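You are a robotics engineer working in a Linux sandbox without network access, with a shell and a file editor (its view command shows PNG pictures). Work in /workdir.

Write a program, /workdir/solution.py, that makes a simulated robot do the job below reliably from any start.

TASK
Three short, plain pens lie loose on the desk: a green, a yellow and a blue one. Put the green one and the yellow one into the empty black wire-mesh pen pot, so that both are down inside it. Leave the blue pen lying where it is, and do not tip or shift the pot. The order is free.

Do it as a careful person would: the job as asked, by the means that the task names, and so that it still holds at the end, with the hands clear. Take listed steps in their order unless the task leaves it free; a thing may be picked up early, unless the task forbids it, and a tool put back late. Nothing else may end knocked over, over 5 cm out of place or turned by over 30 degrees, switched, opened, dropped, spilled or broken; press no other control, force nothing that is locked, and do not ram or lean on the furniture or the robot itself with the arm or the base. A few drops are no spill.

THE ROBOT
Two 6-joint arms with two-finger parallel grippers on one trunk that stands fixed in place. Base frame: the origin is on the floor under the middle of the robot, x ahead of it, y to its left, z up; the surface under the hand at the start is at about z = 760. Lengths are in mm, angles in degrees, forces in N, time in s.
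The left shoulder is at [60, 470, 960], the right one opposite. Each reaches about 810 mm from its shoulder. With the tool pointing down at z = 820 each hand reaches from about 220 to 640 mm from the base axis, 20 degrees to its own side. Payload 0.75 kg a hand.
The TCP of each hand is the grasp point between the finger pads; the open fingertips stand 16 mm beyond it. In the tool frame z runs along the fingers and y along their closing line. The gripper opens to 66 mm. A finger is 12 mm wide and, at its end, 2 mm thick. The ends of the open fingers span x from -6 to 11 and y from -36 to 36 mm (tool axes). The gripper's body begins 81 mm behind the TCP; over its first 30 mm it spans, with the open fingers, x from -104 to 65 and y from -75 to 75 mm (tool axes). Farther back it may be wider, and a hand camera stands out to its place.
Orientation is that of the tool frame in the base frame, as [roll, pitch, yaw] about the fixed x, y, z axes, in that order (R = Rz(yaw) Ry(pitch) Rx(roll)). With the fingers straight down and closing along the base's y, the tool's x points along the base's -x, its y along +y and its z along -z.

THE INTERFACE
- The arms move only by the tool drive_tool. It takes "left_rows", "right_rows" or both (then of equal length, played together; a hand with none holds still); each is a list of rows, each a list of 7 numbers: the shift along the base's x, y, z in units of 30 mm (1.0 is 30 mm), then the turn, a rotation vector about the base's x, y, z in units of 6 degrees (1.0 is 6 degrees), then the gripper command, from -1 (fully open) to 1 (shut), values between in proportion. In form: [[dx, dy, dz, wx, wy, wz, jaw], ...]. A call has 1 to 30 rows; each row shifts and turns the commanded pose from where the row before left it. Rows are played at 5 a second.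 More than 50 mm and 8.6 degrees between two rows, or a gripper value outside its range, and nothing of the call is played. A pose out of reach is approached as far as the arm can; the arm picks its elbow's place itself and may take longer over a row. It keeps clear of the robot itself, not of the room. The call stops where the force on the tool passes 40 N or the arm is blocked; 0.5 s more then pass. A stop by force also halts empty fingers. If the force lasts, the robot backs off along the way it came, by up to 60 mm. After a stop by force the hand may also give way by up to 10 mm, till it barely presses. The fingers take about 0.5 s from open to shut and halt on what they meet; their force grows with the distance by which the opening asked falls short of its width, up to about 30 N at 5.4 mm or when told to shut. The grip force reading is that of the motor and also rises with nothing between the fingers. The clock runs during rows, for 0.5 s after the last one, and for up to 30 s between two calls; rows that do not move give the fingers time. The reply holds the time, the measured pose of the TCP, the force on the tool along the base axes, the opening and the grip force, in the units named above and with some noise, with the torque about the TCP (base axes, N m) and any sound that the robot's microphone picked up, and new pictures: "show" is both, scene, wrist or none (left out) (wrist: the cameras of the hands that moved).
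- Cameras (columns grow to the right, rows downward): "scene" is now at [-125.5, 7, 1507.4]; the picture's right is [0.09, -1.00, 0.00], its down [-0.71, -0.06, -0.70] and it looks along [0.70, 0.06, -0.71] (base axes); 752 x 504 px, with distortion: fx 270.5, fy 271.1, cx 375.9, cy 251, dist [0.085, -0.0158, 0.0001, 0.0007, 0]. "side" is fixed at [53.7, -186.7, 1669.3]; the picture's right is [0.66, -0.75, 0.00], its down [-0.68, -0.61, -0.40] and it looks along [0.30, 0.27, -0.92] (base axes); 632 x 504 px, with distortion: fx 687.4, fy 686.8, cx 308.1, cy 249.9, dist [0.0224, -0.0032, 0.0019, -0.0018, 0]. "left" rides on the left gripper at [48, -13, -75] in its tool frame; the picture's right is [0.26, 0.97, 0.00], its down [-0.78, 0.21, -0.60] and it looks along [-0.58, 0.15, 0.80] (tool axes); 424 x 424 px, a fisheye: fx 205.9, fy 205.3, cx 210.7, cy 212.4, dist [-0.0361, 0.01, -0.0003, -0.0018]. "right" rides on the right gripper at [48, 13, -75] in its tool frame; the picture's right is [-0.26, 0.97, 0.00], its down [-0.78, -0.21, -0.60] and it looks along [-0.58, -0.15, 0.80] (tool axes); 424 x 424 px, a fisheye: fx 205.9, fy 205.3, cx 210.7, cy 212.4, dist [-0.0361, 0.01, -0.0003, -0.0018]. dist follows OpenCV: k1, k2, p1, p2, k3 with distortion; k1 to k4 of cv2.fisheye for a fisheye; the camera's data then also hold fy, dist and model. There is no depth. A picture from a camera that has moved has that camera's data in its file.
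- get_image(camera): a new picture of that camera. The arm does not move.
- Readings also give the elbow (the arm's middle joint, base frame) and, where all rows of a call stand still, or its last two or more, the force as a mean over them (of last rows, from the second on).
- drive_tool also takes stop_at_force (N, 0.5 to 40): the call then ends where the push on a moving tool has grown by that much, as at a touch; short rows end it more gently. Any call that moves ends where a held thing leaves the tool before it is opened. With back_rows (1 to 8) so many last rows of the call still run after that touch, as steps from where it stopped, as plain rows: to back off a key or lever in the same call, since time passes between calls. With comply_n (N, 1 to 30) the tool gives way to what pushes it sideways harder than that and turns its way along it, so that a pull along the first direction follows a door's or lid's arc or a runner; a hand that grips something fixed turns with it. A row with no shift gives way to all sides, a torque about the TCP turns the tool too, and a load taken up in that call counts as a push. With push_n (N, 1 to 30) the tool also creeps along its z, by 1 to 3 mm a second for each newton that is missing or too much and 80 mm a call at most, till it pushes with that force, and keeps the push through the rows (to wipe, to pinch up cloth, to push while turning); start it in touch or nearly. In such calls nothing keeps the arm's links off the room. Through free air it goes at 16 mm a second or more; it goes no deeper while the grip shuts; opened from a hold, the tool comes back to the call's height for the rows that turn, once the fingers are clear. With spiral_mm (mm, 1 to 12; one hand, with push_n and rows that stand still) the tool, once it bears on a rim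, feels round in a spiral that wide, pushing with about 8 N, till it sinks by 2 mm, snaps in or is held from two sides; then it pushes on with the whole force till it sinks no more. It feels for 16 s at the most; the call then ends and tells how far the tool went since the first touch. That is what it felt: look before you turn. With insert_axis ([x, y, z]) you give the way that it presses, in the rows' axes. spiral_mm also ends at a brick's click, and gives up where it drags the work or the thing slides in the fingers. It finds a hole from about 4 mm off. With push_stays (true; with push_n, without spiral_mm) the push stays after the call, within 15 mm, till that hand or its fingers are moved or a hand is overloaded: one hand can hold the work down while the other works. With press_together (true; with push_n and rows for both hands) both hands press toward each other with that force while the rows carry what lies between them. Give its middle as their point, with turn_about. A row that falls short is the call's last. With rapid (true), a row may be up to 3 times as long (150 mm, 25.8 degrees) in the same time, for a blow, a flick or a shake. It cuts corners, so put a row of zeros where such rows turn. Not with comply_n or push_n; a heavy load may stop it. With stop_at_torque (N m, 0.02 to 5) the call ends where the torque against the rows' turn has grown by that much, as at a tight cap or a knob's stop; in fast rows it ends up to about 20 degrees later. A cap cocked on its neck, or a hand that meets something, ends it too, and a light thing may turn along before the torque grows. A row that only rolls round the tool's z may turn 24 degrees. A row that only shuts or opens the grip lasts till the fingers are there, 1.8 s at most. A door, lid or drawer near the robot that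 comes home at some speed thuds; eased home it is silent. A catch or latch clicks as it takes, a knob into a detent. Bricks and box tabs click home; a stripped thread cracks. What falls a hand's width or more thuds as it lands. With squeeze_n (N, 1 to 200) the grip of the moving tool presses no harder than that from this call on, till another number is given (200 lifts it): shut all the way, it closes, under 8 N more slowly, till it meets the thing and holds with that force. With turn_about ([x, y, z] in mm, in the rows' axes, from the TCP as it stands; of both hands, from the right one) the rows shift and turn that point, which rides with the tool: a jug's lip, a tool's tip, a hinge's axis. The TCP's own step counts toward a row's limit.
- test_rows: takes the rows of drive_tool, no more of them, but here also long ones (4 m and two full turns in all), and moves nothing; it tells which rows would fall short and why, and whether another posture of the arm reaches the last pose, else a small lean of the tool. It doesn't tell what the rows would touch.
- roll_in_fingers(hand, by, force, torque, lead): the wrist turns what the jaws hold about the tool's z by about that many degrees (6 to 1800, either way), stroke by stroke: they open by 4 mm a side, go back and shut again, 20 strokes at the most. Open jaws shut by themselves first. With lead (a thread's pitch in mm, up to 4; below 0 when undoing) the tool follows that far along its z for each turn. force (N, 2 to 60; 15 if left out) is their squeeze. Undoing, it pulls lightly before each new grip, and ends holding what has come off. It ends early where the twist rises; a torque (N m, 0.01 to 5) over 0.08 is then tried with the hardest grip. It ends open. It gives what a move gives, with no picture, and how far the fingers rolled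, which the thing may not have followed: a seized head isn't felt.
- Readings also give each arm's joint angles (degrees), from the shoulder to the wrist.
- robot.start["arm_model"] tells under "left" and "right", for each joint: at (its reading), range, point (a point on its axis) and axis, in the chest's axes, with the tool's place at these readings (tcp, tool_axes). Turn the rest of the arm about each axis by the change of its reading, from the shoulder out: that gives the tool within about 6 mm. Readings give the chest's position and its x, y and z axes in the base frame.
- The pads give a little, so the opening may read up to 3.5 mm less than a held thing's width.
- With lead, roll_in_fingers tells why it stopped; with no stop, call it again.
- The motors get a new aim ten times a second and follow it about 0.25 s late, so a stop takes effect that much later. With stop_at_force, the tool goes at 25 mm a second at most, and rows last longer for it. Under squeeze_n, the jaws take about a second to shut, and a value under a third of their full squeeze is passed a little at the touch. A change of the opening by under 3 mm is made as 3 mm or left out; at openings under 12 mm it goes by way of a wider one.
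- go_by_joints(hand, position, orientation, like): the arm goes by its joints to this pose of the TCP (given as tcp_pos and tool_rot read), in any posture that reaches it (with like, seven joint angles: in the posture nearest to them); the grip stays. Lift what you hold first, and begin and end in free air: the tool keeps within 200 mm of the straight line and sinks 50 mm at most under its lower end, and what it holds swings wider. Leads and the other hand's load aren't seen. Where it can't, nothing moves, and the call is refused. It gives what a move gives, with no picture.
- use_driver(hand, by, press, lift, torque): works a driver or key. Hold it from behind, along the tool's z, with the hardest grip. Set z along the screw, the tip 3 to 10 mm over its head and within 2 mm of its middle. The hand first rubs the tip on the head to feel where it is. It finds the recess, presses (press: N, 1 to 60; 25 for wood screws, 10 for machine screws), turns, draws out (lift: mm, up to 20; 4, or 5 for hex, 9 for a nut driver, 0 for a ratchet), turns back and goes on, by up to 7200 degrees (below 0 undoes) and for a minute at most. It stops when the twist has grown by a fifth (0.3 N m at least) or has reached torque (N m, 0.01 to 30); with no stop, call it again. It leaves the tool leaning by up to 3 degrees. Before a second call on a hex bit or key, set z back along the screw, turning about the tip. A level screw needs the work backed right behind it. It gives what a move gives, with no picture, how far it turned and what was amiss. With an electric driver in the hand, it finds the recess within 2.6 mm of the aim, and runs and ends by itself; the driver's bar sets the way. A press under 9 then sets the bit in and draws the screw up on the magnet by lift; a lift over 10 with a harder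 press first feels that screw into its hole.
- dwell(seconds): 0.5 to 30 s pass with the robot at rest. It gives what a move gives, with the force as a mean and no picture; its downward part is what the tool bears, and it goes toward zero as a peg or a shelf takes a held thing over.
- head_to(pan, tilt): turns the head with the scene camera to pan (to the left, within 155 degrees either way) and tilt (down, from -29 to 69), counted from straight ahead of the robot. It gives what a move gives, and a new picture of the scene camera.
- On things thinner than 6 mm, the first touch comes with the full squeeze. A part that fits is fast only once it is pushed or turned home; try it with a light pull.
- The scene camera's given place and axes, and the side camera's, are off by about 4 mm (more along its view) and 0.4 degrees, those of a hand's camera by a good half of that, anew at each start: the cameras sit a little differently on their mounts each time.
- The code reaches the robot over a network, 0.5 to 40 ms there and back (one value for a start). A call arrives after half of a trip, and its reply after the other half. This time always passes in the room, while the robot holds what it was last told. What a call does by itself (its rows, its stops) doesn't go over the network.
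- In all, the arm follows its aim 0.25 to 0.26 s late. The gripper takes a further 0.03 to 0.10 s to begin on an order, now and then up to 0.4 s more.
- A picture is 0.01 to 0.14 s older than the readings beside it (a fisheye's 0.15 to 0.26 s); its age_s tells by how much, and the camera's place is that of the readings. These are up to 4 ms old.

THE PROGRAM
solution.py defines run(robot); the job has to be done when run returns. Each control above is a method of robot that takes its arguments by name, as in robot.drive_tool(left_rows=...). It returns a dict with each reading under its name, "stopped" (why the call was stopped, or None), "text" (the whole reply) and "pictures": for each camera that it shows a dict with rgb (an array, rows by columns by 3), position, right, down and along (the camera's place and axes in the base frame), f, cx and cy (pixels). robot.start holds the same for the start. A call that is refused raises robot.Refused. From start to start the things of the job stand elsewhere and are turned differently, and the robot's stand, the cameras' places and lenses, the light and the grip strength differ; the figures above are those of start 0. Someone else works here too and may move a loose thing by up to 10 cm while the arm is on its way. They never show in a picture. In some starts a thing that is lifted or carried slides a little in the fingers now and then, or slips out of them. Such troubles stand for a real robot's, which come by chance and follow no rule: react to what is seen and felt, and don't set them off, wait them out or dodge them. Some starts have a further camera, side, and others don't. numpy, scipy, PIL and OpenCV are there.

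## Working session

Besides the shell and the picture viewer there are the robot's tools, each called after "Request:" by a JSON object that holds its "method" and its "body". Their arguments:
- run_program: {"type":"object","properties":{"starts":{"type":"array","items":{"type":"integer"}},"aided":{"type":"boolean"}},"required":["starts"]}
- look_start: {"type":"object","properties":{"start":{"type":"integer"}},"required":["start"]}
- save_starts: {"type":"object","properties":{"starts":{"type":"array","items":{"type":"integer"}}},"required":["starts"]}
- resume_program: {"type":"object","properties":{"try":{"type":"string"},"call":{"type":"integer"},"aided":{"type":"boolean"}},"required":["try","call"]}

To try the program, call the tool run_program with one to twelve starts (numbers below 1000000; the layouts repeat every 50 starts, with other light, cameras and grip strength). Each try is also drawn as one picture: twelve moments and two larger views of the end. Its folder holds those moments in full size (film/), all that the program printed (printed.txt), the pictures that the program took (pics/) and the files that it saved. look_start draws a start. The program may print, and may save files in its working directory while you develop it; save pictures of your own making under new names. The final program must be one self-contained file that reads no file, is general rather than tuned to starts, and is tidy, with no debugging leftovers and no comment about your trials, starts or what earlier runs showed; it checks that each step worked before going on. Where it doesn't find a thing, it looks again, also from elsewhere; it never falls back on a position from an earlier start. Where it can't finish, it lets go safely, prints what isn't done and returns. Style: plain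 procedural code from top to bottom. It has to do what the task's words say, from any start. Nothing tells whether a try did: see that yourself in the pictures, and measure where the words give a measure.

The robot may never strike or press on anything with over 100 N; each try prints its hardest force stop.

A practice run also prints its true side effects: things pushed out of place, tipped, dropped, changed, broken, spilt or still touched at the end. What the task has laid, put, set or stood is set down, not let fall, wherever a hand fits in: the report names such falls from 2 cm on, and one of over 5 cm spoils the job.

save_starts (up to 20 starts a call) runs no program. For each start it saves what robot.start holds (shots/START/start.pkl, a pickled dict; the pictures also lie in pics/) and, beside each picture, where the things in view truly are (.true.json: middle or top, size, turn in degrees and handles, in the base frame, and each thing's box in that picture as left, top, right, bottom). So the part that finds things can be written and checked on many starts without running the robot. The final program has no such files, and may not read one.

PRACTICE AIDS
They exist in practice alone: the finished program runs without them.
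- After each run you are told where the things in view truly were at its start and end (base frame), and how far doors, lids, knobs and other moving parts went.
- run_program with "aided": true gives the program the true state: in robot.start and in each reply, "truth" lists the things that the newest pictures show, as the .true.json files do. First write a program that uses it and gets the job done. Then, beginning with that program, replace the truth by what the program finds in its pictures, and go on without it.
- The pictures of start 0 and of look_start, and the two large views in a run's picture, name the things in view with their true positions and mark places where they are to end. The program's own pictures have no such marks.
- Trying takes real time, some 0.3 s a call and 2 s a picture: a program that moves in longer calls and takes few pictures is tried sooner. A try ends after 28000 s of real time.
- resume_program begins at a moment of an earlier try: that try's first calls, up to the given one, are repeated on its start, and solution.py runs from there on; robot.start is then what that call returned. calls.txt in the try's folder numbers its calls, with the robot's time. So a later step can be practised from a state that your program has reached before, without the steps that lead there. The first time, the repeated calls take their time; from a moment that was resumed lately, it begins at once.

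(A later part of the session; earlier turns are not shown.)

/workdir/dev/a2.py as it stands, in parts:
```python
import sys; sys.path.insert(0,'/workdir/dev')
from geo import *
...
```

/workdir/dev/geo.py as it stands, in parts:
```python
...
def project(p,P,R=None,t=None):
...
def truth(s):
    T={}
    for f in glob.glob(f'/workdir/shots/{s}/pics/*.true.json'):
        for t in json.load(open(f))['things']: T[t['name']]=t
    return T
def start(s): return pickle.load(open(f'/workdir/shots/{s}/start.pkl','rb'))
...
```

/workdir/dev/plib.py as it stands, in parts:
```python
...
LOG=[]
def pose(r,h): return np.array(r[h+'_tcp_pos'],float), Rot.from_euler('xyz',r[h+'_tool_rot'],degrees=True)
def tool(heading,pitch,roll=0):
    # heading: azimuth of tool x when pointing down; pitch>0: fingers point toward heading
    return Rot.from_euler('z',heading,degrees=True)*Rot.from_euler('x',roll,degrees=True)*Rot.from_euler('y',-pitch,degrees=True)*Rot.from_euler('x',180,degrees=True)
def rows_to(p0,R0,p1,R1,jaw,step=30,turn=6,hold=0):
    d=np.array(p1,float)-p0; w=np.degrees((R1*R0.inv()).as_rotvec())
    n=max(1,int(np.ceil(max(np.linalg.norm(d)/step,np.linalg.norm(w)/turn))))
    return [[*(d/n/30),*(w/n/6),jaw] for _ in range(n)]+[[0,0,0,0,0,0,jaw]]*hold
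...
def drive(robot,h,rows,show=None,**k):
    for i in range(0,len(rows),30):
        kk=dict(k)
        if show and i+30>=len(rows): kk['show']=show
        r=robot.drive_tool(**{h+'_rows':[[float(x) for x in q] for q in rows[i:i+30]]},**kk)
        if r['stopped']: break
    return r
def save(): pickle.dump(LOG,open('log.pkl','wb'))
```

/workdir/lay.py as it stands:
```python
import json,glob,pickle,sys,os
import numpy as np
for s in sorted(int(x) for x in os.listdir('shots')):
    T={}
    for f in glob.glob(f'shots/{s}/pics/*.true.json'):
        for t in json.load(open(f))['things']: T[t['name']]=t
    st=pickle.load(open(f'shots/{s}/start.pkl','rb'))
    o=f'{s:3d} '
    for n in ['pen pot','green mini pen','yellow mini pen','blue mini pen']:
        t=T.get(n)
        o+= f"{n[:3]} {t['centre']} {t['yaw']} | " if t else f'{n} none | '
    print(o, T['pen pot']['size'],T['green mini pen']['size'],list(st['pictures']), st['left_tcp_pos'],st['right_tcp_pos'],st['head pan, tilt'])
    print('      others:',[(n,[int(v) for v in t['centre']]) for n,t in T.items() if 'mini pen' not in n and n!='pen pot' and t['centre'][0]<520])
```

View /workdir/v/a.png

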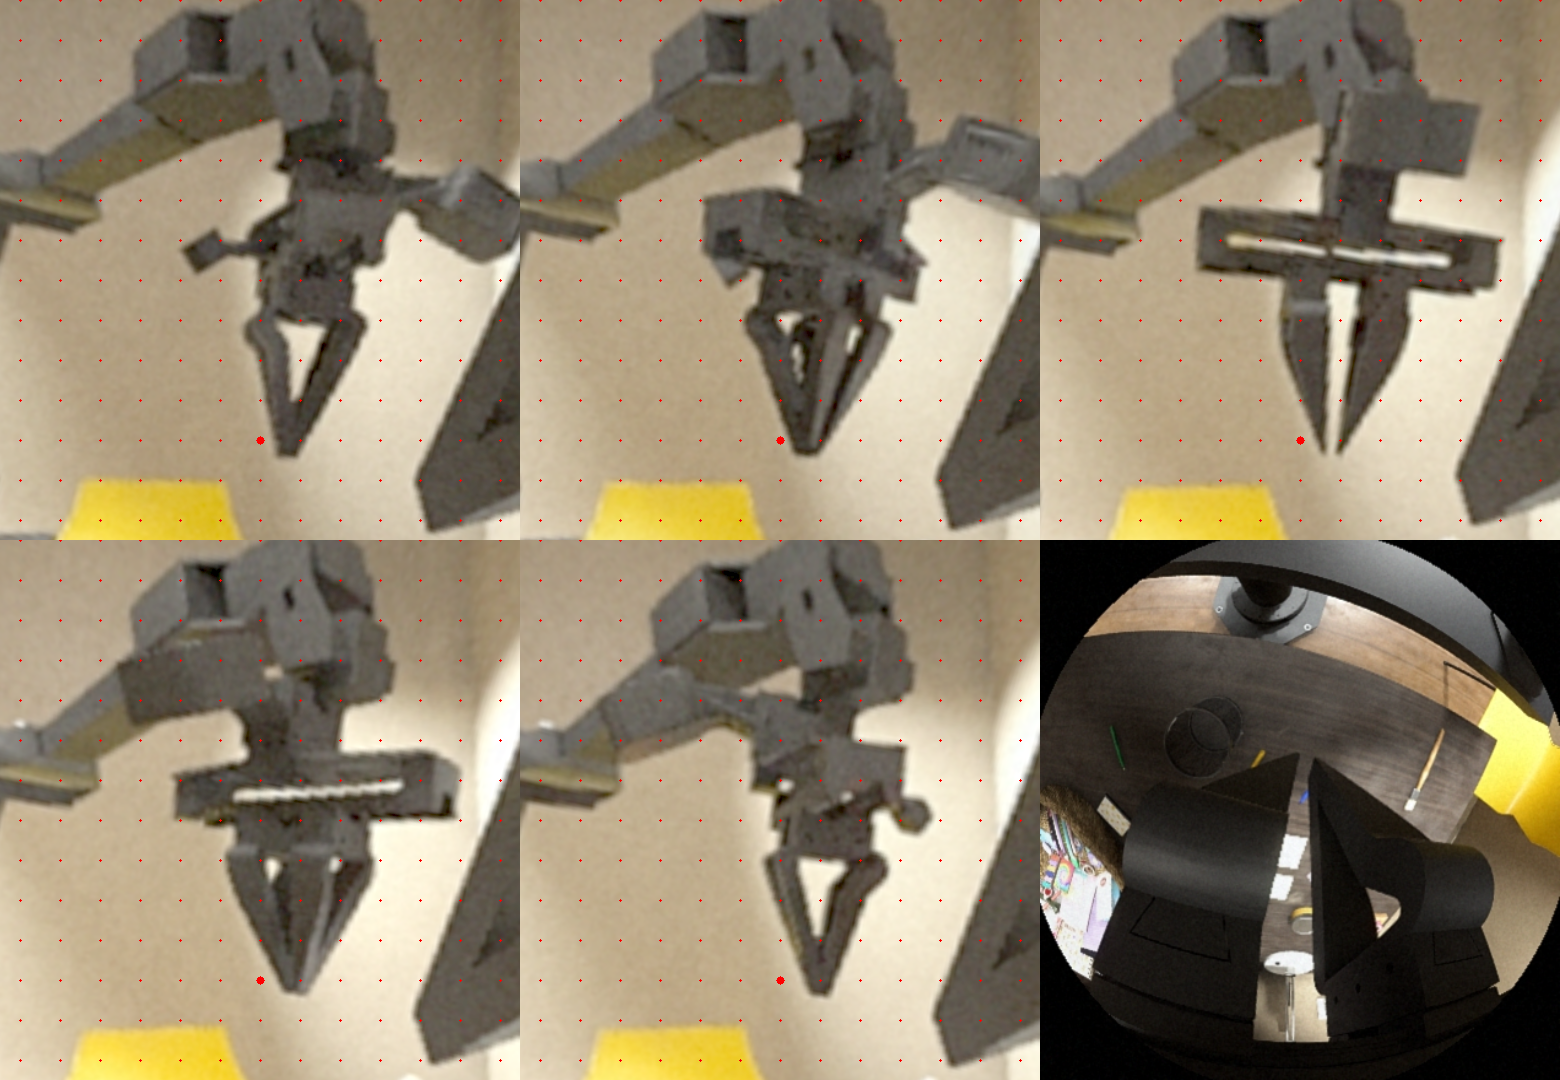

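```bash
cd /workdir; cat > dev/kin.py <<'E'
JOINTS=[0,1,3,4,5,6]
def chain(model,chest,q):
    R=np.eye(3); t=np.array(chest,float); axes=[];pts=[]
    for j,a in zip(JOINTS,q):
        ax=np.array(model['axis'][j]); ax=ax/np.linalg.norm(ax); p=np.array(model['point'][j])
        axes.append(R@ax); pts.append(R@p+t)
        Rj=cv2.Rodrigues(ax*np.radians(a-model['at'][j]))[0]
        t=t+R@(p-Rj@p); R=R@Rj
    tcp=R@model['tcp']+t
    axes=np.array(axes); J=np.vstack([np.cross(axes,tcp-np.array(pts)).T*np.pi/180,axes.T])
    return tcp,Rot.from_matrix(R@np.array(model['tool_axes']).T),J
def ik(model,chest,p,R,q):
    q=np.array(q,float)
    for _ in range(30):
        t,Rt,J=chain(model,chest,q)
        e=np.r_[p-t,np.degrees((R*Rt.inv()).as_rotvec())]
        if np.abs(e).max()<.01: break
        W=np.array([.2,.2,.2,1,1,1]); A=J*W[:,None]
        d=np.linalg.solve(A.T@A+1e-3*np.eye(6),A.T@(e*W)); q+=d*min(1,20/np.abs(d).max())
    return q
def joints(r,h): return np.array(r[h+'_joint angles'])[JOINTS]
E
cat > dev/p2.py <<'E'
def run(robot):
    r=robot.start
    T={t['name']:t for t in r['truth']}
    pot=np.array(T['pen pot']['centre'])
    LOG.append(('start',r))
    for h,name in (('left','yellow mini pen'),('right','green mini pen')):
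        model=robot.start['arm_model'][h]; chest=robot.start['chest position']
        cp,cR=pose(robot.start,h); home=(cp,cR)
        def go(p,R,tag,show=None,jaw=0.1,**k):
            nonlocal cp,cR
            r=drive(robot,h,rows_to(cp,cR,p,R,jaw,hold=1,**k),show=show); cp,cR=np.array(p,float),R
            q=joints(r,h); qc=ik(model,chest,cp,cR,q); pp,RR=pose(r,h); fp=chain(model,chest,q)[0]
            print(h[0],tag,'dp',np.round(pp-cp,1),'q',q,'dq',np.round(q-qc,2),'fk',np.round(fp-pp,1),'F',r[h+'_wrist_force'],r['stopped'])
            r['cmd']=(cp,cR.as_matrix()); LOG.append((h+' '+tag,r)); return r
        pen=T[name]; a=pen['yaw']+90; d=np.array([np.cos(np.radians(a)),np.sin(np.radians(a)),0])
        end=np.array(pen['centre'])-32*d
        go(end+[0,0,230],tool(180,0),'above',show='both')
        mid=90 if h=='left' else -90
        for s in (mid,-mid):
            print(s,robot.test_rows(**{h+'_rows':rows_to(cp,cR,cp,tool(s,0),1,turn=30)+rows_to(cp,tool(s,0),cp,tool(a,0),1,turn=30)})['text'])
        go(end+[0,0,230],tool(mid,0),'turn',show='wrist')
        go(end+[0,0,230],tool(a,0),'turn',show='wrist')
        go(end+[0,0,200],tool(a,30),'tilt',show='both')
        for z in (150,110,80,50,35): go(end+[0,0,z],tool(a,30),'z%d'%z,show='wrist')
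        for z in (40,45,50,55,60,65,70,65,60,55,50,45,40): go(end+[0,0,z],tool(a,30),'z%d'%z)
        for x in (4,8,12,8,4,0): go(end+[x,0,40],tool(a,30),'x%d'%x)
        for x in (4,8,12,8,4,0): go(end+[0,x,40],tool(a,30),'y%d'%x)
        go(end+[0,0,200],tool(a,30),'up')
        go(end+[0,0,230],tool(mid,0),'turn')
        sh=np.array([60,470 if h=='left' else -470]); v=sh-pot[:2]; b=np.degrees(np.arctan2(v[1],v[0]))
        u=np.r_[v/np.linalg.norm(v),0]; c=np.r_[pot[:2],858]-12*u
        for z in (160,120,90,60,40): go(c+[0,0,z],tool(b,-30),'pot%d'%z,show='both' if z==90 else 'wrist',jaw=.8)
        go(c+[0,0,160],tool(b,-30),'up')
        go(*home,'home')
    save()
E
cat dev/plib.py dev/kin.py dev/p2.py > solution.py
```

```text
(no output)
```

Request:
{"method": "run_program", "body": {"starts": [1,6], "aided": true}}

```text
start 1: the program ran to its end; ended at 115 s after 90 calls; force stops 0; side effects: none; picture: runs/003_start1/film.png
truly, at the start (base frame, mm): green mini pen middle [400.0, -120.0, 763.0], turned -70.0 degrees; pen pot middle [400.0, -19.0, 809.0], turned 28.0 degrees; yellow mini pen middle [400.0, 120.0, 763.0], turned -110.0 degrees; blue mini pen middle [400.0, 220.0, 763.0], turned -110.0 degrees; floral pocket mirror middle [541.0, -145.0, 765.0], turned -130.0 degrees; cream note card middle [540.0, 190.0, 761.0], turned -90.0 degrees; paste brush middle [323.0, 400.0, 765.0], turned -90.0 degrees; lemon print bag clip lever middle [577.0, -268.0, 781.0], turned to -0.0 degrees (shut 0.0, open 20.0); order pad middle [585.0, 40.0, 764.0], turned -86.0 degrees; paper flower middle [590.0, 285.0, 760.0], turned -80.0 degrees; ink pad lid middle [534.0, 380.0, 775.0], turned to -0.0 degrees (shut 0.0, open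 178.0); ink pad middle [534.0, 380.0, 767.0], turned -90.0 degrees; long marker cap middle [571.0, -368.0, 775.0], turned 83.0 degrees; green note card middle [640.0, 190.0, 761.0], turned -90.0 degrees; floral click pen middle [616.0, -306.0, 774.0], turned 85.0 degrees; mint sticky note pad middle [654.0, -217.0, 774.0], turned -85.0 degrees
truly, at the end (base frame, mm): green mini pen middle [400.0, -120.0, 763.0], turned -70.0 degrees; pen pot middle [400.0, -19.0, 809.0], turned 28.0 degrees; yellow mini pen middle [400.0, 120.0, 763.0], turned -110.0 degrees; blue mini pen middle [400.0, 220.0, 763.0], turned -110.0 degrees; floral pocket mirror middle [541.0, -145.0, 765.0], turned -130.0 degrees; cream note card middle [540.0, 190.0, 761.0], turned -90.0 degrees; lemon print bag clip lever middle [577.0, -268.0, 781.0], turned to -0.0 degrees (shut 0.0, open 20.0); paste brush middle [323.0, 400.0, 765.0], turned -90.0 degrees; order pad middle [585.0, 40.0, 764.0], turned -86.0 degrees; paper flower middle [590.0, 285.0, 760.0], turned -80.0 degrees; ink pad lid middle [534.0, 380.0, 775.0], turned to -0.0 degrees (shut 0.0, open 178.0); long marker cap middle [571.0, -368.0, 775.0], turned 83.0 degrees; ink pad middle [534.0, 380.0, 767.0], turned -90.0 degrees; floral click pen middle [616.0, -306.0, 774.0], turned 85.0 degrees; green note card middle [640.0, 190.0, 761.0], turned -90.0 degrees; mint sticky note pad middle [654.0, -217.0, 774.0], turned -85.0 degrees
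truly, parts that move: lemon print bag clip lever turns from 0 (shut) to 20 (open) degrees: -0 at the start, -0 to -0 on the way, -0 at the end; ink pad lid turns from 0 (shut) to 178 (open) degrees: -0 at the start, -0 to -0 on the way, -0 at the end; blue pocket notebook cover turns from 0 (shut) to 175 (open) degrees: -0 at the start, -0 to -0 on the way, -0 at the end; correction tape supply reel turns from 0 (shut) to 360 (open) degrees: -0 at the start, -0 to -0 on the way, -0 at the end; rainbow pocket notebook cover turns from 0 (shut) to 175 (open) degrees: -0 at the start, -0 to -0 on the way, -0 at the end; grey floral bag clip lever turns from 0 (shut) to 20 (open) degrees: -0 at the start, -0 to -0 on the way, -0 at the end; correction tape takeup reel turns from 0 (shut) to 360 (open) degrees: -0 at the start, -0 to -0 on the way, -0 at the end
.18  4.96  2.25 -5.21] fk [ 0.1 -0.5 -0.4] F [5.3, 6.1, -0.5] None
r x0 dp [-0.  -1.3 -0.5] q [  54.6   25.4  113.7  -45.1   24.  -106.4] dq [-0.13  0.26 -1.34  5.02  2.18 -5.32] fk [ 0.9 -0.3  0.8] F [5.1, 6.4, 0.0] None
r y4 dp [-2.2 -4.6 -0.5] q [  55.    25.4  113.8  -44.9   24.2 -106.4] dq [-0.08 -0.14 -0.45  4.57  1.96 -4.92] fk [ 0.1 -0.1  0.1] F [-3.1, -5.7, 0.3] None
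r y8 dp [-2.6 -5.4  1.3] q [  55.3   25.4  113.2  -44.5   24.6 -106.4] dq [-0.12 -0.55 -0.25  4.35  1.93 -4.53] fk [0.8 0.4 0.7] F [-6.6, -12.0, 1.7] None
r y12 dp [-2.  -5.3  2.3] q [  55.6   25.8  112.4  -44.    25.  -106.7] dq [-0.16 -0.56 -0.25  4.25  1.91 -4.46] fk [ 0.4  0.2 -0.2] F [-7.3, -13.1, 4.1] None
r y8 dp [-2.  -0.7  2.2] q [  55.7   25.8  112.3  -44.1   25.1 -106.8] dq [ 0.28 -0.15 -1.16  4.77  2.43 -4.95] fk [0.3 0.4 0.4] F [-0.9, 2.0, 3.6] None
r y4 dp [-1.6 -1.1 -0.4] q [  55.3   25.8  112.9  -44.5   24.7 -106.7] dq [ 0.22  0.26 -1.35  4.98  2.46 -5.23] fk [0.4 0.6 0.6] F [3.8, 7.3, 1.0] None
r y0 dp [-1.7 -1.9 -3.4] q [  54.9   25.8  113.7  -45.1   24.2 -106.4] dq [ 0.17  0.66 -1.34  5.02  2.38 -5.32] fk [0.2 0.4 0.4] F [5.4, 8.8, -1.8] None
r up dp [ -2.4  -4.  -14.3] q [  54.7    9.1  104.6  -23.2   47.2 -132.4] dq [-0.03  2.   -0.73  0.72  2.48 -0.81] fk [ 0.6 -0.4 -0.3] F [0.8, -0.7, -8.2] None
r turn dp [-1.8 -1.8  2.4] q [ 47.2  20.6  74.2   0.8  86.2 -43.5] dq [-0.41  0.16 -0.65  0.83  1.44 -1.06] fk [ 0.5 -0.2 -0.3] F [-13.8, -13.8, -6.2] None
r pot160 dp [-2.1 -3.4 -1.2] q [52.5 23.9 69.8  1.4 57.1 -1.5] dq [-0.52 -0.33  0.56  1.42  0.51 -1.49] fk [ 0.7 -0.2 -0.2] F [-12.7, -16.1, -4.8] None
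r pot120 dp [-0.2 -0.5  5.2] q [52.6 25.  74.8  1.5 50.1 -1.6] dq [-0.42 -0.27 -0.47  1.52  0.59 -1.59] fk [ 0.3  0.4 -0.2] F [2.5, 3.4, 6.7] None
r pot90 dp [-0.4 -0.8  5.1] q [52.6 26.2 78.7  1.6 45.  -1.7] dq [-0.42 -0.46 -0.18  1.62  0.49 -1.69] fk [ 0.2  0.2 -0. ] F [1.7, 3.4, 6.3] None
r pot60 dp [-0.6 -0.5  4.7] q [52.6 28.  81.8  1.7 40.  -1.9] dq [-0.42 -0.51 -0.01  1.72  0.27 -1.9 ] fk [ 0.7 -0.   0.1] F [3.0, 3.8, 6.3] None
r pot40 dp [-0.7 -0.6  4.6] q [52.6 29.4 83.6  1.9 36.8 -2.1] dq [-0.42 -0.58  0.19  1.92  0.14 -2.1 ] fk [ 0.4 -0.1 -0.2] F [2.2, 4.3, 6.7] None
r up dp [  0.2   0.  -22.6] q [52.5 26.2 69.7  1.6 56.4 -1.7] dq [-0.52  1.97  0.46  1.62 -0.19 -1.69] fk [ 0.6  0.1 -0.1] F [-2.0, -1.4, -8.5] None
r home dp [ 2.9  3.5 -7.2] q [50.5  9.8 82.   0.  89.6 50.1] dq [ 0.1   1.45 -0.52 -0.24 -0.25 -0.15] fk [ 0.2  0.1 -0.3] F [11.6, 15.6, 3.7] None

start 6: the program ran to its end; ended at 115 s after 90 calls; force stops 0; side effects: none; picture: runs/003_start6/film.png
truly, at the start (base frame, mm): green mini pen middle [450.0, -70.0, 763.0], turned -70.0 degrees; pen pot middle [368.0, 43.0, 809.0], turned -163.0 degrees; yellow mini pen middle [450.0, 170.0, 763.0], turned -110.0 degrees; blue mini pen middle [450.0, 270.0, 763.0], turned -110.0 degrees
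truly, at the end (base frame, mm): green mini pen middle [450.0, -70.0, 763.0], turned -70.0 degrees; pen pot middle [368.0, 43.0, 809.0], turned -163.0 degrees; yellow mini pen middle [450.0, 170.0, 763.0], turned -110.0 degrees; blue mini pen middle [450.0, 270.0, 763.0], turned -110.0 degrees; floral pocket mirror middle [591.0, -95.0, 765.0], turned -130.0 degrees
truly, parts that move: ink pad lid turns from 0 (shut) to 178 (open) degrees: -0 at the start, -0 to -0 on the way, -0 at the end; top left drawer cabinet drawer slides from 0 (shut) to 315 (open) mm: 0 at the start, 0 to 0 on the way, 0 at the end; second left drawer cabinet drawer slides from 0 (shut) to 315 (open) mm: 0 at the start, 0 to 0 on the way, 0 at the end; grey floral bag clip lever turns from 0 (shut) to 20 (open) degrees: -0 at the start, -0 to -0 on the way, -0 at the end; lemon print bag clip lever turns from 0 (shut) to 20 (open) degrees: -0 at the start, -0 to -0 on the way, -0 at the end; correction tape supply reel turns from 0 (shut) to 360 (open) degrees: -0 at the start, -0 to -0 on the way, -0 at the end; blue pocket notebook cover turns from 0 (shut) to 175 (open) degrees: -0 at the start, -0 to -0 on the way, -0 at the end; rainbow pocket notebook cover turns from 0 (shut) to 175 (open) degrees: -0 at the start, -0 to -0 on the way, -0 at the end
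-0.1  0.3  0.4] F [4.0, 5.6, 0.5] None
r x0 dp [-1.6 -5.4 -3. ] q [  53.2   34.8   96.   -34.2   30.7 -119.7] dq [ 0.06  0.43 -1.    2.11  3.16 -2.22] fk [ 0.2 -0.   0.4] F [6.3, 7.7, -0.7] None
r y4 dp [-3.7 -7.7 -3.1] q [  53.5   34.8   96.1  -34.2   30.7 -119.6] dq [ 0.05 -0.02 -0.01  1.77  2.66 -1.97] fk [-0.1 -0.4  0. ] F [-4.7, -8.6, 0.6] None
r y8 dp [-2.2 -7.1  1.1] q [  53.7   34.8   95.2  -33.9   31.2 -119.6] dq [-0.05 -0.48 -0.    1.73  2.67 -1.81] fk [-0.2 -0.6 -0. ] F [-7.5, -13.4, 2.5] None
r y12 dp [-2.2 -6.8  2.5] q [  54.1   35.1   94.2  -33.6   31.7 -119.7] dq [ 0.05 -0.65 -0.09  1.7   2.67 -1.75] fk [-0.3  0.5  0.6] F [-8.1, -13.4, 3.1] None
r y8 dp [-2.9 -3.9  1.3] q [  54.1   35.2   94.5  -33.8   31.6 -119.7] dq [ 0.35 -0.08 -0.7   1.83  3.07 -1.91] fk [-0.5  0.1 -0.5] F [4.4, 6.9, 1.5] None
r y4 dp [-3.6 -3.9 -2.3] q [  53.8   35.2   95.2  -34.    31.2 -119.7] dq [ 0.35  0.38 -0.91  1.97  3.16 -2.07] fk [ 0.  -0.1 -0.2] F [5.3, 8.5, 0.3] None
r y0 dp [-3.8 -4.  -5.6] q [  53.5   35.2   95.9  -34.1   30.8 -119.7] dq [ 0.36  0.83 -1.1   2.21  3.26 -2.22] fk [-0.1 -0.3 -0.2] F [5.6, 10.0, -2.7] None
r up dp [ -3.3  -3.5 -18.5] q [  53.5   21.8   86.4  -21.2   52.2 -136.6] dq [ 0.36  2.24 -0.9  -0.02  2.9  -0.22] fk [-0.4 -0.   0.4] F [-0.2, 0.6, -8.5] None
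r turn dp [-2.5 -1.7  1.9] q [ 46.9  38.9  43.8   1.   98.8 -43.2] dq [-0.34  0.76 -1.66  1.03  2.36 -0.4 ] fk [ 0.2 -0.3 -0.2] F [-19.8, -20.3, -9.4] None
r pot160 dp [  1.2  -0.2 -19.8] q [58.4 34.4 55.3  1.9 62.9 -1.8] dq [-0.63  2.02 -0.53  1.91  1.05 -1.77] fk [-0.5 -0.1  0.2] F [9.0, 14.9, 1.7] None
r pot120 dp [ -0.2  -2.5 -19.3] q [58.4 34.3 63.1  1.9 55.1 -1.8] dq [-0.63  1.59  0.19  1.91  0.66 -1.77] fk [-0.1 -0.2  0.1] F [14.0, 22.8, 2.3] None
r pot90 dp [-0.3 -3.3 -8.5] q [58.4 34.3 67.2  1.9 50.2 -2. ] dq [-0.63  0.6   0.21  1.91  0.84 -1.97] fk [-0.2 -0.5 -0.6] F [9.0, 13.8, 2.5] None
r pot60 dp [ 0.3 -3.   5.8] q [58.4 34.4 70.5  1.9 45.3 -2. ] dq [-0.63 -0.81  0.26  1.91  0.69 -1.98] fk [-0.1 -0.3 -0.1] F [2.3, 3.0, 5.8] None
r pot40 dp [ 0.1 -3.4  6.6] q [58.4 35.4 72.4  2.  42.3 -2.1] dq [-0.63 -1.07  0.41  2.01  0.7  -2.08] fk [ 0.  -0.1  0.9] F [1.4, 3.8, 5.8] None
r up dp [ -0.2  -1.6 -23.1] q [58.4 34.  56.5  1.8 62.1 -1.4] dq [-0.63  1.62  0.67  1.81  0.25 -1.37] fk [ 0.4 -0.2  0.8] F [-1.3, -2.1, -8.3] None
r home dp [  0.8   3.  -12.2] q [ 61.1  21.9  55.9  -0.3 104.6  60.6] dq [ 0.31  1.47  0.14 -0.35 -0.05 -0.16] fk [-0.4  0.3 -0.1] F [-1.5, -1.3, -9.3] None
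```

```bash
cd /workdir; cut -c1-200 runs/003_start1/printed.txt | sed -e 's/fk \[[^]]*\]//' -e 's/  */ /g' | head -48
```

```text
l above dp [-4.4 3.1 2.5] q [47.7 19.3 76.1 0. 84.6 47.6] dq [ 0.1 -1.12 1.25 -0.04 -0.15 0.06] F [-12.6, 13.1, -3.6] None
90 every row is in reach
-90 left hand would fall short: row 6, 7 (row 6: joint 6 at its end (1 is at the shoulder); short by 2.0 mm and 9.0 degrees; another posture of the arm reaches the last pose)
l turn dp [-2.1 2.4 1.9] q [ 47.1 20.5 74.3 1.1 86.2 -42.9] dq [-0.5 0.07 -0.54 1.13 1.44 -0.45] F [-10.4, 12.0, -2.8] None
l turn dp [-0.9 2.3 2.6] q [ 47.5 21.5 72.7 -0.2 87.9 -152. ] dq [-0.11 1.08 -2.15 -0.18 3.21 0.44] F [-2.6, 3.6, 0.8] None
l tilt dp [ 0.5 2. -9.6] q [ 54.7 9.3 103.3 -23.1 48.2 -132.7] dq [-0.03 2.21 -1.99 0.79 3.45 -1.08] F [11.4, -14.8, 0.9] None
l z150 dp [0.1 1.5 8.4] q [ 54.8 11.1 108.2 -27.1 40.3 -127.1] dq [ 0.07 -0.26 -1.84 1.43 3.65 -1.58] F [1.8, -1.9, 7.6] None
l z110 dp [-0.1 1.6 8.8] q [ 54.9 15.1 111.2 -31.9 34.2 -121.2] dq [ 0.17 -0.62 -1.53 2.14 3.58 -2.29] F [1.5, -2.6, 7.9] None
l z80 dp [-1.1 0.8 8.9] q [ 55. 18.7 112.7 -36.5 30. -115.6] dq [ 0.26 -0.79 -1.39 3.2 3.49 -3.13] F [1.9, -2.6, 6.3] None
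l z50 dp [-1.1 1.2 9.7] q [ 55.1 22.5 113.8 -42.6 26.2 -108.7] dq [ 0.36 -1.15 -1.09 4.51 3.3 -4.39] F [2.5, -3.4, 6.4] None
l z35 dp [-1. 0.8 8.9] q [ 55.1 24.9 114. -46.4 24.4 -104.5] dq [ 0.36 -0.96 -1.07 5.17 3.05 -5. ] F [2.4, -2.6, 6.5] None
l z40 dp [-2.2 1.2 2.8] q [ 55.1 24.9 114. -45.5 24.5 -105.4] dq [ 0.36 -0.21 -1.02 4.52 2.65 -4.24] F [2.6, -2.0, -0.8] None
l z45 dp [-3.6 3.1 -3.2] q [ 55.1 24.9 114. -44.3 25. -106.8] dq [ 0.36 0.53 -0.96 4.22 2.63 -4.02] F [3.4, -3.4, -5.2] None
l z50 dp [-5.2 4.9 -9.2] q [ 55.1 24.9 114. -43.1 25.5 -108.1] dq [ 0.36 1.25 -0.88 4. 2.6 -3.77] F [4.1, -4.2, -9.8] None
l z55 dp [ -6. 6.3 -11.5] q [ 55.1 24.4 114. -41.9 26.2 -109.6] dq [ 0.36 1.47 -0.79 3.83 2.74 -3.78] F [2.0, -3.2, -9.7] None
l z60 dp [ -6.1 6.5 -12.5] q [ 55.1 23.8 114. -40.7 26.8 -110.9] dq [ 0.36 1.58 -0.68 3.72 2.76 -3.65] F [0.8, -0.6, -10.3] None
l z65 dp [ -6.3 6.7 -12.9] q [ 55.1 23.1 114. -39.8 27.3 -111.9] dq [ 0.36 1.58 -0.56 3.36 2.67 -3.27] F [1.3, -0.3, -9.9] None
l z70 dp [ -6.8 7.5 -13.5] q [ 55.1 22.4 113.9 -38.9 28. -113.1] dq [ 0.36 1.56 -0.52 3.06 2.76 -3.14] F [-0.6, 2.1, -10.3] None
l z65 dp [-4.6 7. -7.4] q [ 55. 22.4 113.9 -39.5 27.8 -112.5] dq [ 0.26 0.88 -0.66 3.66 3.17 -3.87] F [0.0, -1.5, -4.1] None
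l z60 dp [-3.2 4.9 -1.3] q [ 54.9 22.4 113.8 -40.5 27.2 -111.3] dq [ 0.16 0.18 -0.88 3.91 3.16 -4.05] F [-3.1, 0.8, 1.8] None
l z55 dp [-1.6 2.9 4.8] q [ 54.9 22.4 113.8 -41.7 26.6 -109.9] dq [ 0.16 -0.53 -0.99 4.04 3.14 -4.1 ] F [-3.0, 2.9, 5.6] None
l z50 dp [-1.1 2.1 6.1] q [ 54.9 23. 113.8 -42.8 25.9 -108.6] dq [ 0.16 -0.65 -1.09 4.31 3. -4.29] F [-2.0, 1.1, 6.1] None
l z45 dp [-0.9 1.6 6.5] q [ 54.9 23.7 113.9 -44. 25.3 -107.5] dq [ 0.16 -0.68 -1.06 4.54 2.94 -4.74] F [-1.0, -0.5, 6.1] None
l z40 dp [-0.7 1.2 7.3] q [ 54.9 24.3 114. -45.5 24.7 -105.8] dq [ 0.16 -0.81 -1.02 4.52 2.85 -4.64] F [1.5, -4.1, 5.3] None
l x4 dp [-2.8 4.1 5.4] q [ 54.5 24.5 114. -45. 24.7 -106.6] dq [ 0.26 -0.9 -0.46 4.37 2.92 -4.32] F [-6.3, 5.7, 4.7] None
l x8 dp [-4. 4.8 3.8] q [ 54.1 25. 113.5 -44.4 24.6 -107.7] dq [ 0.35 -0.69 -0.39 4.3 2.88 -4.3 ] F [-8.2, 10.1, 5.1] None
l x12 dp [-4. 4.5 4.1] q [ 53.6 25.2 112.9 -43.5 24.6 -109. ] dq [ 0.34 -0.79 -0.42 4.52 2.93 -4.46] F [-9.8, 10.1, 4.9] None
l x8 dp [-0.4 3.2 4.4] q [ 53.8 25.2 112.9 -44.1 24.6 -108. ] dq [ 0.05 -0.49 -0.99 4.6 2.88 -4.6 ] F [0.3, -0.1, 3.3] None
l x4 dp [0.2 2.5 3.2] q [ 54.3 25.2 113.2 -44.6 24.6 -107.1] dq [ 0.06 -0.2 -1.26 4.77 2.82 -4.82] F [5.2, -4.4, 1.7] None
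l x0 dp [0.1 1.5 1.7] q [ 54.8 25.2 113.6 -45.1 24.6 -106.2] dq [ 0.06 0.09 -1.42 4.92 2.75 -5.04] F [4.9, -5.7, 1.5] None
l y4 dp [-2. 2.2 -2. ] q [ 54.7 25.2 114.5 -45.7 24.4 -105.8] dq [ 0.32 0.49 -1.3 4.97 2.97 -5.03] F [5.5, -9.5, -1.1] None
l y8 dp [-2.7 2.7 -4.7] q [ 54.4 25.2 115.2 -46.2 23.9 -105.5] dq [ 0.38 0.89 -1.38 5.12 2.89 -5.14] F [5.8, -11.3, -4.5] None
l y12 dp [-3. 3. -7.3] q [ 54. 25.2 115.8 -46.5 23.6 -105.5] dq [ 0.35 1.28 -1.54 5.5 3. -5.55] F [7.8, -12.7, -6.8] None
l y8 dp [-3.3 6.7 -7.2] q [ 54.1 25.2 115.8 -46.5 23.6 -105.4] dq [ 0.08 0.89 -0.78 4.82 2.59 -5.04] F [1.5, 0.6, -5.2] None
l y4 dp [-4.1 6.1 -4.6] q [ 54.5 25.2 115.2 -45.8 24. -105.5] dq [ 0.12 0.49 -0.6 4.87 2.57 -4.73] F [-4.3, 7.2, -3.4] None
l y0 dp [-3.6 6.1 -2.1] q [ 54.9 25.2 114.6 -45.4 24.4 -105.7] dq [ 0.16 0.09 -0.42 4.62 2.55 -4.54] F [-5.0, 8.8, -0.1] None
l up dp [ -1.9 3.9 -15.2] q [ 54.8 9.4 104.3 -23.5 47.6 -132.2] dq [ 0.07 2.31 -0.99 0.39 2.85 -0.58] F [-0.8, 0.5, -11.2] None
l turn dp [-2.3 1.5 2.3] q [ 47.2 20.5 74.4 0.9 86. -43.3] dq [-0.4 0.07 -0.44 0.93 1.24 -0.85] F [-12.8, 11.5, -6.7] None
l pot160 dp [-2.9 3.7 -2.6] q [54.8 31. 58.4 1.3 61.5 -1. ] dq [-0.42 -0.53 1.17 1.31 0.22 -0.98] F [-14.0, 19.6, -5.2] None
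l pot120 dp [-0.9 0.9 4.3] q [54.9 31.5 64.1 1.2 54.3 -1. ] dq [-0.32 -0.44 -0.07 1.21 0.38 -0.98] F [3.1, -3.5, 7.2] None
l pot90 dp [-1.5 2.3 5.6] q [54.9 32.1 68.7 1.3 49. -1. ] dq [-0.32 -0.88 0.5 1.31 0.14 -0.98] F [2.7, -4.1, 6.9] None
l pot60 dp [-1.4 1.9 5.6] q [54.9 33.7 71.8 1.4 44.4 -1.4] dq [-0.32 -0.82 0.39 1.41 0.29 -1.38] F [2.1, -3.3, 6.3] None
l pot40 dp [-2.2 2.9 4.8] q [54.9 34.8 74. 1.5 41.2 -1.5] dq [-0.32 -1. 0.87 1.51 0.1 -1.48] F [2.8, -4.1, 5.7] None
l up dp [ -1. -0.3 -26.5] q [54.9 33.9 57.4 1.4 61.8 -1. ] dq [-0.32 2.38 0.17 1.41 0.52 -0.98] F [-1.7, 2.1, -8.8] None
l home dp [ 1.6 -5.2 -8.2] q [51.4 14.2 75.9 -0.1 91.5 51. ] dq [ 0.25 1.64 -0.77 -0.21 0.01 0. ] F [8.1, -10.5, 0.5] None
r above dp [-3.5 -3.4 0.2] q [47.5 19.5 76.2 0.2 84.4 47.2] dq [-0.09 -0.92 1.33 0.16 -0.35 -0.34] F [-11.8, -12.6, -4.1] None
-90 every row is in reach
90 right hand would fall short: row 6, 7 (row 6: joint 6 at its end (1 is at the shoulder); short by 2.0 mm and 9.0 degrees; another posture of the arm reaches the last pose)
```

```bash
cd /workdir; cat > dev/sheet.py <<'E'
import sys,glob,numpy as np,cv2
from PIL import Image
# sheet.py out ncol size gamma files...
out,n,sz,g=sys.argv[1],int(sys.argv[2]),int(sys.argv[3]),float(sys.argv[4]); fs=sys.argv[5:]
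ims=[]
for f in fs:
    im=np.array(Image.open(f).convert('RGB')); im=cv2.resize(im,(sz,sz*im.shape[0]//im.shape[1]),interpolation=cv2.INTER_AREA)
    im=(255*(im/255.)**g).astype(np.uint8); cv2.putText(im,f.split('/')[-1][:-4],(3,12),0,.45,(255,255,0),1); ims.append(im)
H=max(i.shape[0] for i in ims); S=np.zeros((H*((len(ims)+n-1)//n),sz*n,3),np.uint8)
for k,i in enumerate(ims): S[k//n*H:k//n*H+i.shape[0],k%n*sz:k%n*sz+sz]=i
Image.fromarray(S).save(out)
E
ls runs/003_start1/pics/*left.png | wc -l; python3 dev/sheet.py v/a.png 4 424 0.75 $(ls runs/003_start1/pics/*left.png | sed -n '5p;7p;9p;10p;11p;13p;14p;15p') $(ls runs/003_start1/pics/*right.png | sed -n '7p;10p;13p;15p')
```

```text
15
```

View /workdir/v/a.png

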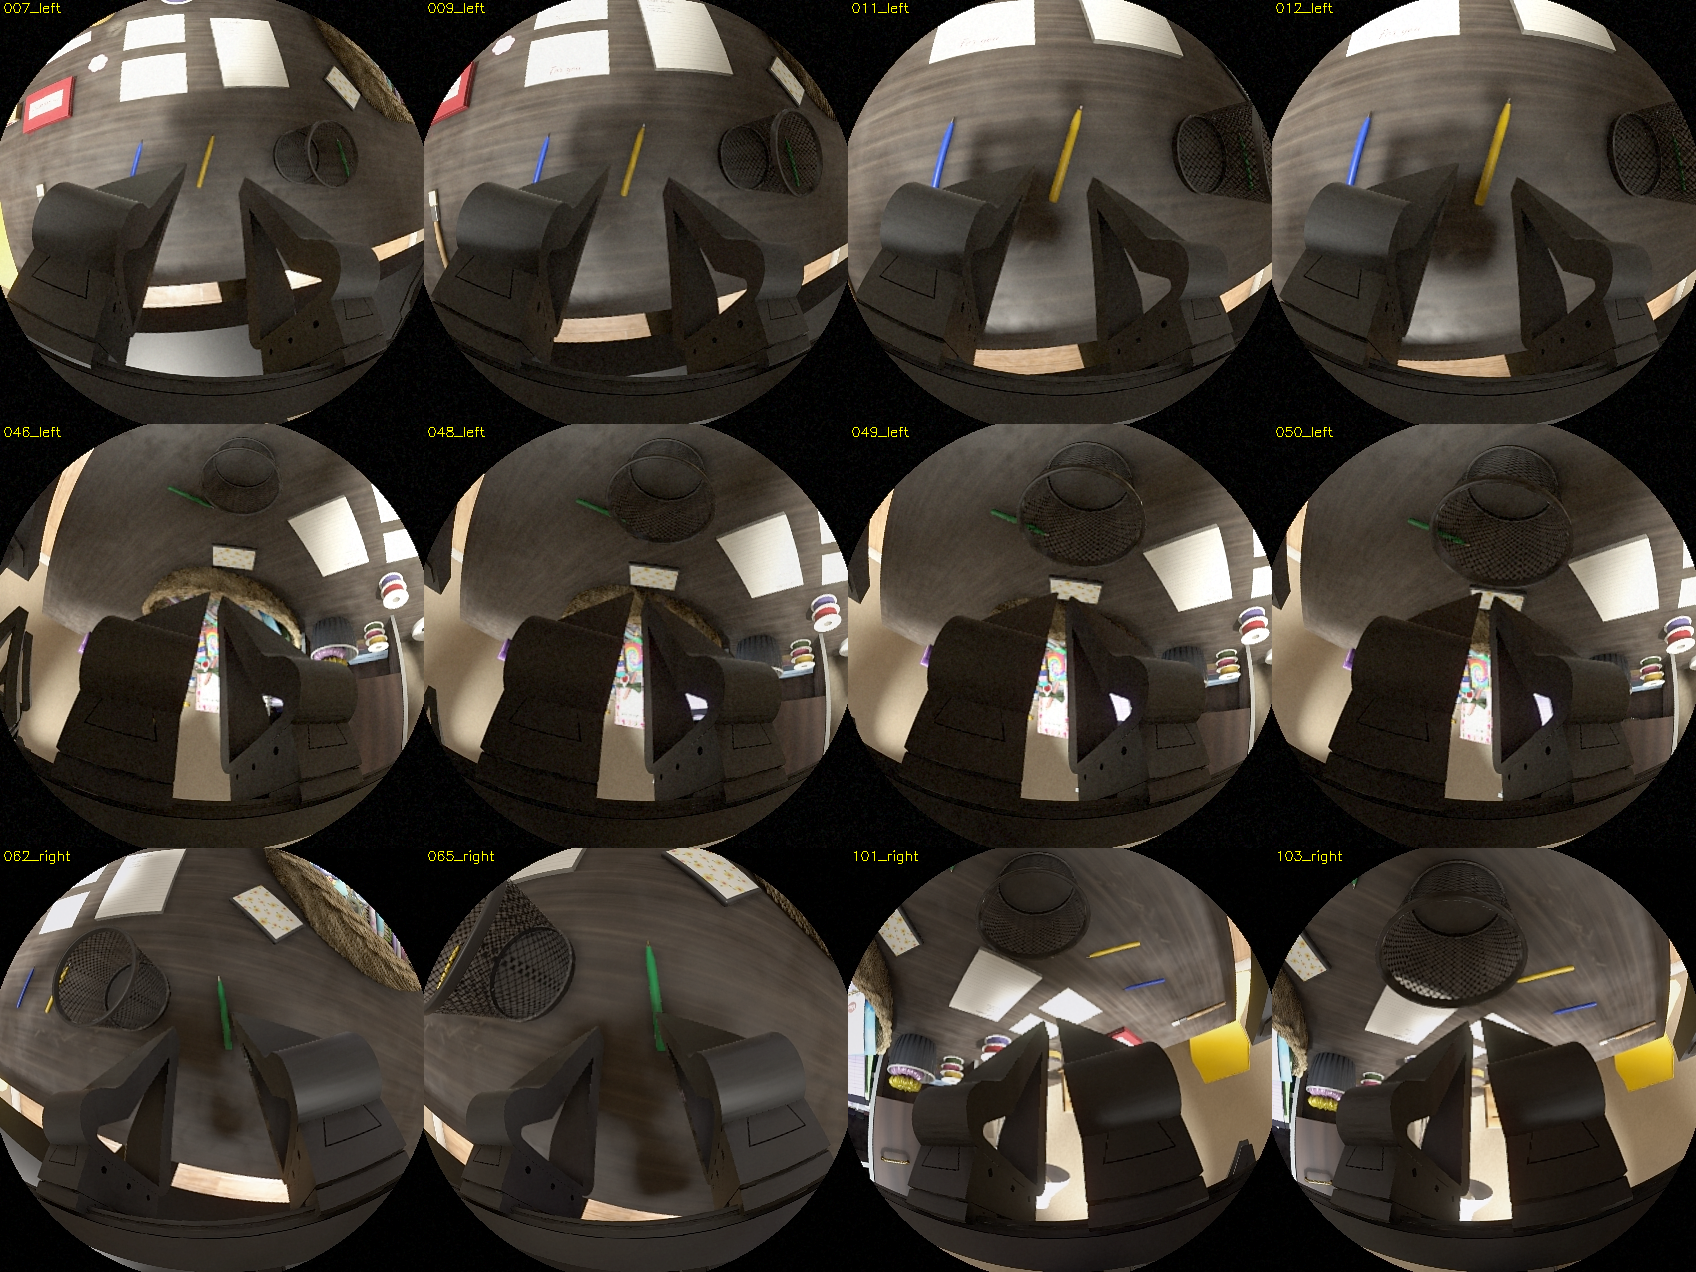

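Request:
{"method": "save_starts", "body": {"starts": [50,51,52,53,54,55,56,57,58,59,60,61,62,63,64,65,66,67,68,69]}}

```text
shots/50: start.pkl, pics/000_scene.true.json, pics/000_right.true.json, pics/000_left.true.json, pics/000_side.true.json
shots/51: start.pkl, pics/000_scene.true.json, pics/000_right.true.json, pics/000_left.true.json, pics/000_side.true.json
shots/52: start.pkl, pics/000_scene.true.json, pics/000_right.true.json, pics/000_left.true.json, pics/000_side.true.json
shots/53: start.pkl, pics/000_scene.true.json, pics/000_right.true.json, pics/000_left.true.json, pics/000_side.true.json
shots/54: start.pkl, pics/000_scene.true.json, pics/000_right.true.json, pics/000_left.true.json, pics/000_side.true.json
shots/55: start.pkl, pics/000_scene.true.json, pics/000_right.true.json, pics/000_left.true.json, pics/000_side.true.json
shots/56: start.pkl, pics/000_scene.true.json, pics/000_right.true.json, pics/000_left.true.json, pics/000_side.true.json
shots/57: start.pkl, pics/000_scene.true.json, pics/000_right.true.json, pics/000_left.true.json, pics/000_side.true.json
shots/58: start.pkl, pics/000_scene.true.json, pics/000_right.true.json, pics/000_left.true.json, pics/000_side.true.json
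shots/59: start.pkl, pics/000_scene.true.json, pics/000_right.true.json, pics/000_left.true.json, pics/000_side.true.json
shots/60: start.pkl, pics/000_scene.true.json, pics/000_right.true.json, pics/000_left.true.json, pics/000_side.true.json
shots/61: start.pkl, pics/000_scene.true.json, pics/000_right.true.json, pics/000_left.true.json, pics/000_side.true.json
shots/62: start.pkl, pics/000_scene.true.json, pics/000_right.true.json, pics/000_left.true.json, pics/000_side.true.json
shots/63: start.pkl, pics/000_scene.true.json, pics/000_right.true.json, pics/000_left.true.json, pics/000_side.true.json
shots/64: start.pkl, pics/000_scene.true.json, pics/000_right.true.json, pics/000_left.true.json, pics/000_side.true.json
shots/65: start.pkl, pics/000_scene.true.json, pics/000_right.true.json, pics/000_left.true.json, pics/000_side.true.json
shots/66: start.pkl, pics/000_scene.true.json, pics/000_right.true.json, pics/000_left.true.json, pics/000_side.true.json
shots/67: start.pkl, pics/000_scene.true.json, pics/000_right.true.json, pics/000_left.true.json, pics/000_side.true.json
shots/68: start.pkl, pics/000_scene.true.json, pics/000_right.true.json, pics/000_left.true.json, pics/000_side.true.json
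shots/69: start.pkl, pics/000_scene.true.json, pics/000_right.true.json, pics/000_left.true.json, pics/000_side.true.json
```

Request:
{"method": "save_starts", "body": {"starts": [100,101,102,103,104,105,106,107,108,109,110,111,112,113,114,115,116,117,118,119]}}

```text
shots/100: start.pkl, pics/000_scene.true.json, pics/000_right.true.json, pics/000_left.true.json, pics/000_side.true.json
shots/101: start.pkl, pics/000_scene.true.json, pics/000_right.true.json, pics/000_left.true.json, pics/000_side.true.json
shots/102: start.pkl, pics/000_scene.true.json, pics/000_right.true.json, pics/000_left.true.json, pics/000_side.true.json
shots/103: start.pkl, pics/000_scene.true.json, pics/000_right.true.json, pics/000_left.true.json, pics/000_side.true.json
shots/104: start.pkl, pics/000_scene.true.json, pics/000_right.true.json, pics/000_left.true.json, pics/000_side.true.json
shots/105: start.pkl, pics/000_scene.true.json, pics/000_right.true.json, pics/000_left.true.json, pics/000_side.true.json
shots/106: start.pkl, pics/000_scene.true.json, pics/000_right.true.json, pics/000_left.true.json, pics/000_side.true.json
shots/107: start.pkl, pics/000_scene.true.json, pics/000_right.true.json, pics/000_left.true.json, pics/000_side.true.json
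shots/108: start.pkl, pics/000_scene.true.json, pics/000_right.true.json, pics/000_left.true.json, pics/000_side.true.json
shots/109: start.pkl, pics/000_scene.true.json, pics/000_right.true.json, pics/000_left.true.json, pics/000_side.true.json
shots/110: start.pkl, pics/000_scene.true.json, pics/000_right.true.json, pics/000_left.true.json, pics/000_side.true.json
shots/111: start.pkl, pics/000_scene.true.json, pics/000_right.true.json, pics/000_left.true.json, pics/000_side.true.json
shots/112: start.pkl, pics/000_scene.true.json, pics/000_right.true.json, pics/000_left.true.json, pics/000_side.true.json
shots/113: start.pkl, pics/000_scene.true.json, pics/000_right.true.json, pics/000_left.true.json, pics/000_side.true.json
shots/114: start.pkl, pics/000_scene.true.json, pics/000_right.true.json, pics/000_left.true.json, pics/000_side.true.json
shots/115: start.pkl, pics/000_scene.true.json, pics/000_right.true.json, pics/000_left.true.json, pics/000_side.true.json
shots/116: start.pkl, pics/000_scene.true.json, pics/000_right.true.json, pics/000_left.true.json, pics/000_side.true.json
shots/117: start.pkl, pics/000_scene.true.json, pics/000_right.true.json, pics/000_left.true.json, pics/000_side.true.json
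shots/118: start.pkl, pics/000_scene.true.json, pics/000_right.true.json, pics/000_left.true.json, pics/000_side.true.json
shots/119: start.pkl, pics/000_scene.true.json, pics/000_right.true.json, pics/000_left.true.json, pics/000_side.true.json
```

```bash
cd /workdir; cat > dev/a3.py <<'E'
import sys,os; sys.path.insert(0,'/workdir/dev')
from geo import *
from PIL import Image
ims=[]
for s in sorted(int(x) for x in os.listdir('shots')):
    st=start(s);T=truth(s); p=st['pictures']['scene']; c=T['pen pot']['centre']
    u,v=np.round(project(p,c)).astype(int); k=int(p['f']/270*26)
    im=cv2.resize(p['rgb'][v-k:v+k,u-k:u+k],(156,156),interpolation=cv2.INTER_CUBIC)
    im=(255*np.clip(im/160.,0,1)**0.7).astype(np.uint8); cv2.putText(im,str(s),(3,12),0,.4,(255,255,0),1); ims.append(im)
Image.fromarray(np.vstack([np.hstack(ims[i:i+10]) for i in range(0,60,10)])).save('v/a.png')
E
python3 dev/a3.py; python3 lay.py | grep -v others | cut -c1-70 | sed -n '21,24p;41,44p'
```

```text
 50 pen [356.0, 36.0, 809.0] -93.0 | gre [400.0, -120.0, 763.0] -70.0 
 51 pen [400.0, -19.0, 809.0] 28.0 | gre [400.0, -120.0, 763.0] -70.0 
 52 pen [387.0, 57.0, 809.0] 92.0 | gre [450.0, -120.0, 763.0] -70.0 |
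 53 pen [328.0, 63.0, 809.0] -132.0 | gre [400.0, -70.0, 763.0] -70.0 
100 pen [356.0, 36.0, 809.0] -93.0 | gre [400.0, -120.0, 763.0] -70.0 
101 pen [400.0, -19.0, 809.0] 28.0 | gre [400.0, -120.0, 763.0] -70.0 
102 pen [387.0, 57.0, 809.0] 92.0 | gre [450.0, -120.0, 763.0] -70.0 |
103 pen [328.0, 63.0, 809.0] -132.0 | gre [400.0, -70.0, 763.0] -70.0 
```

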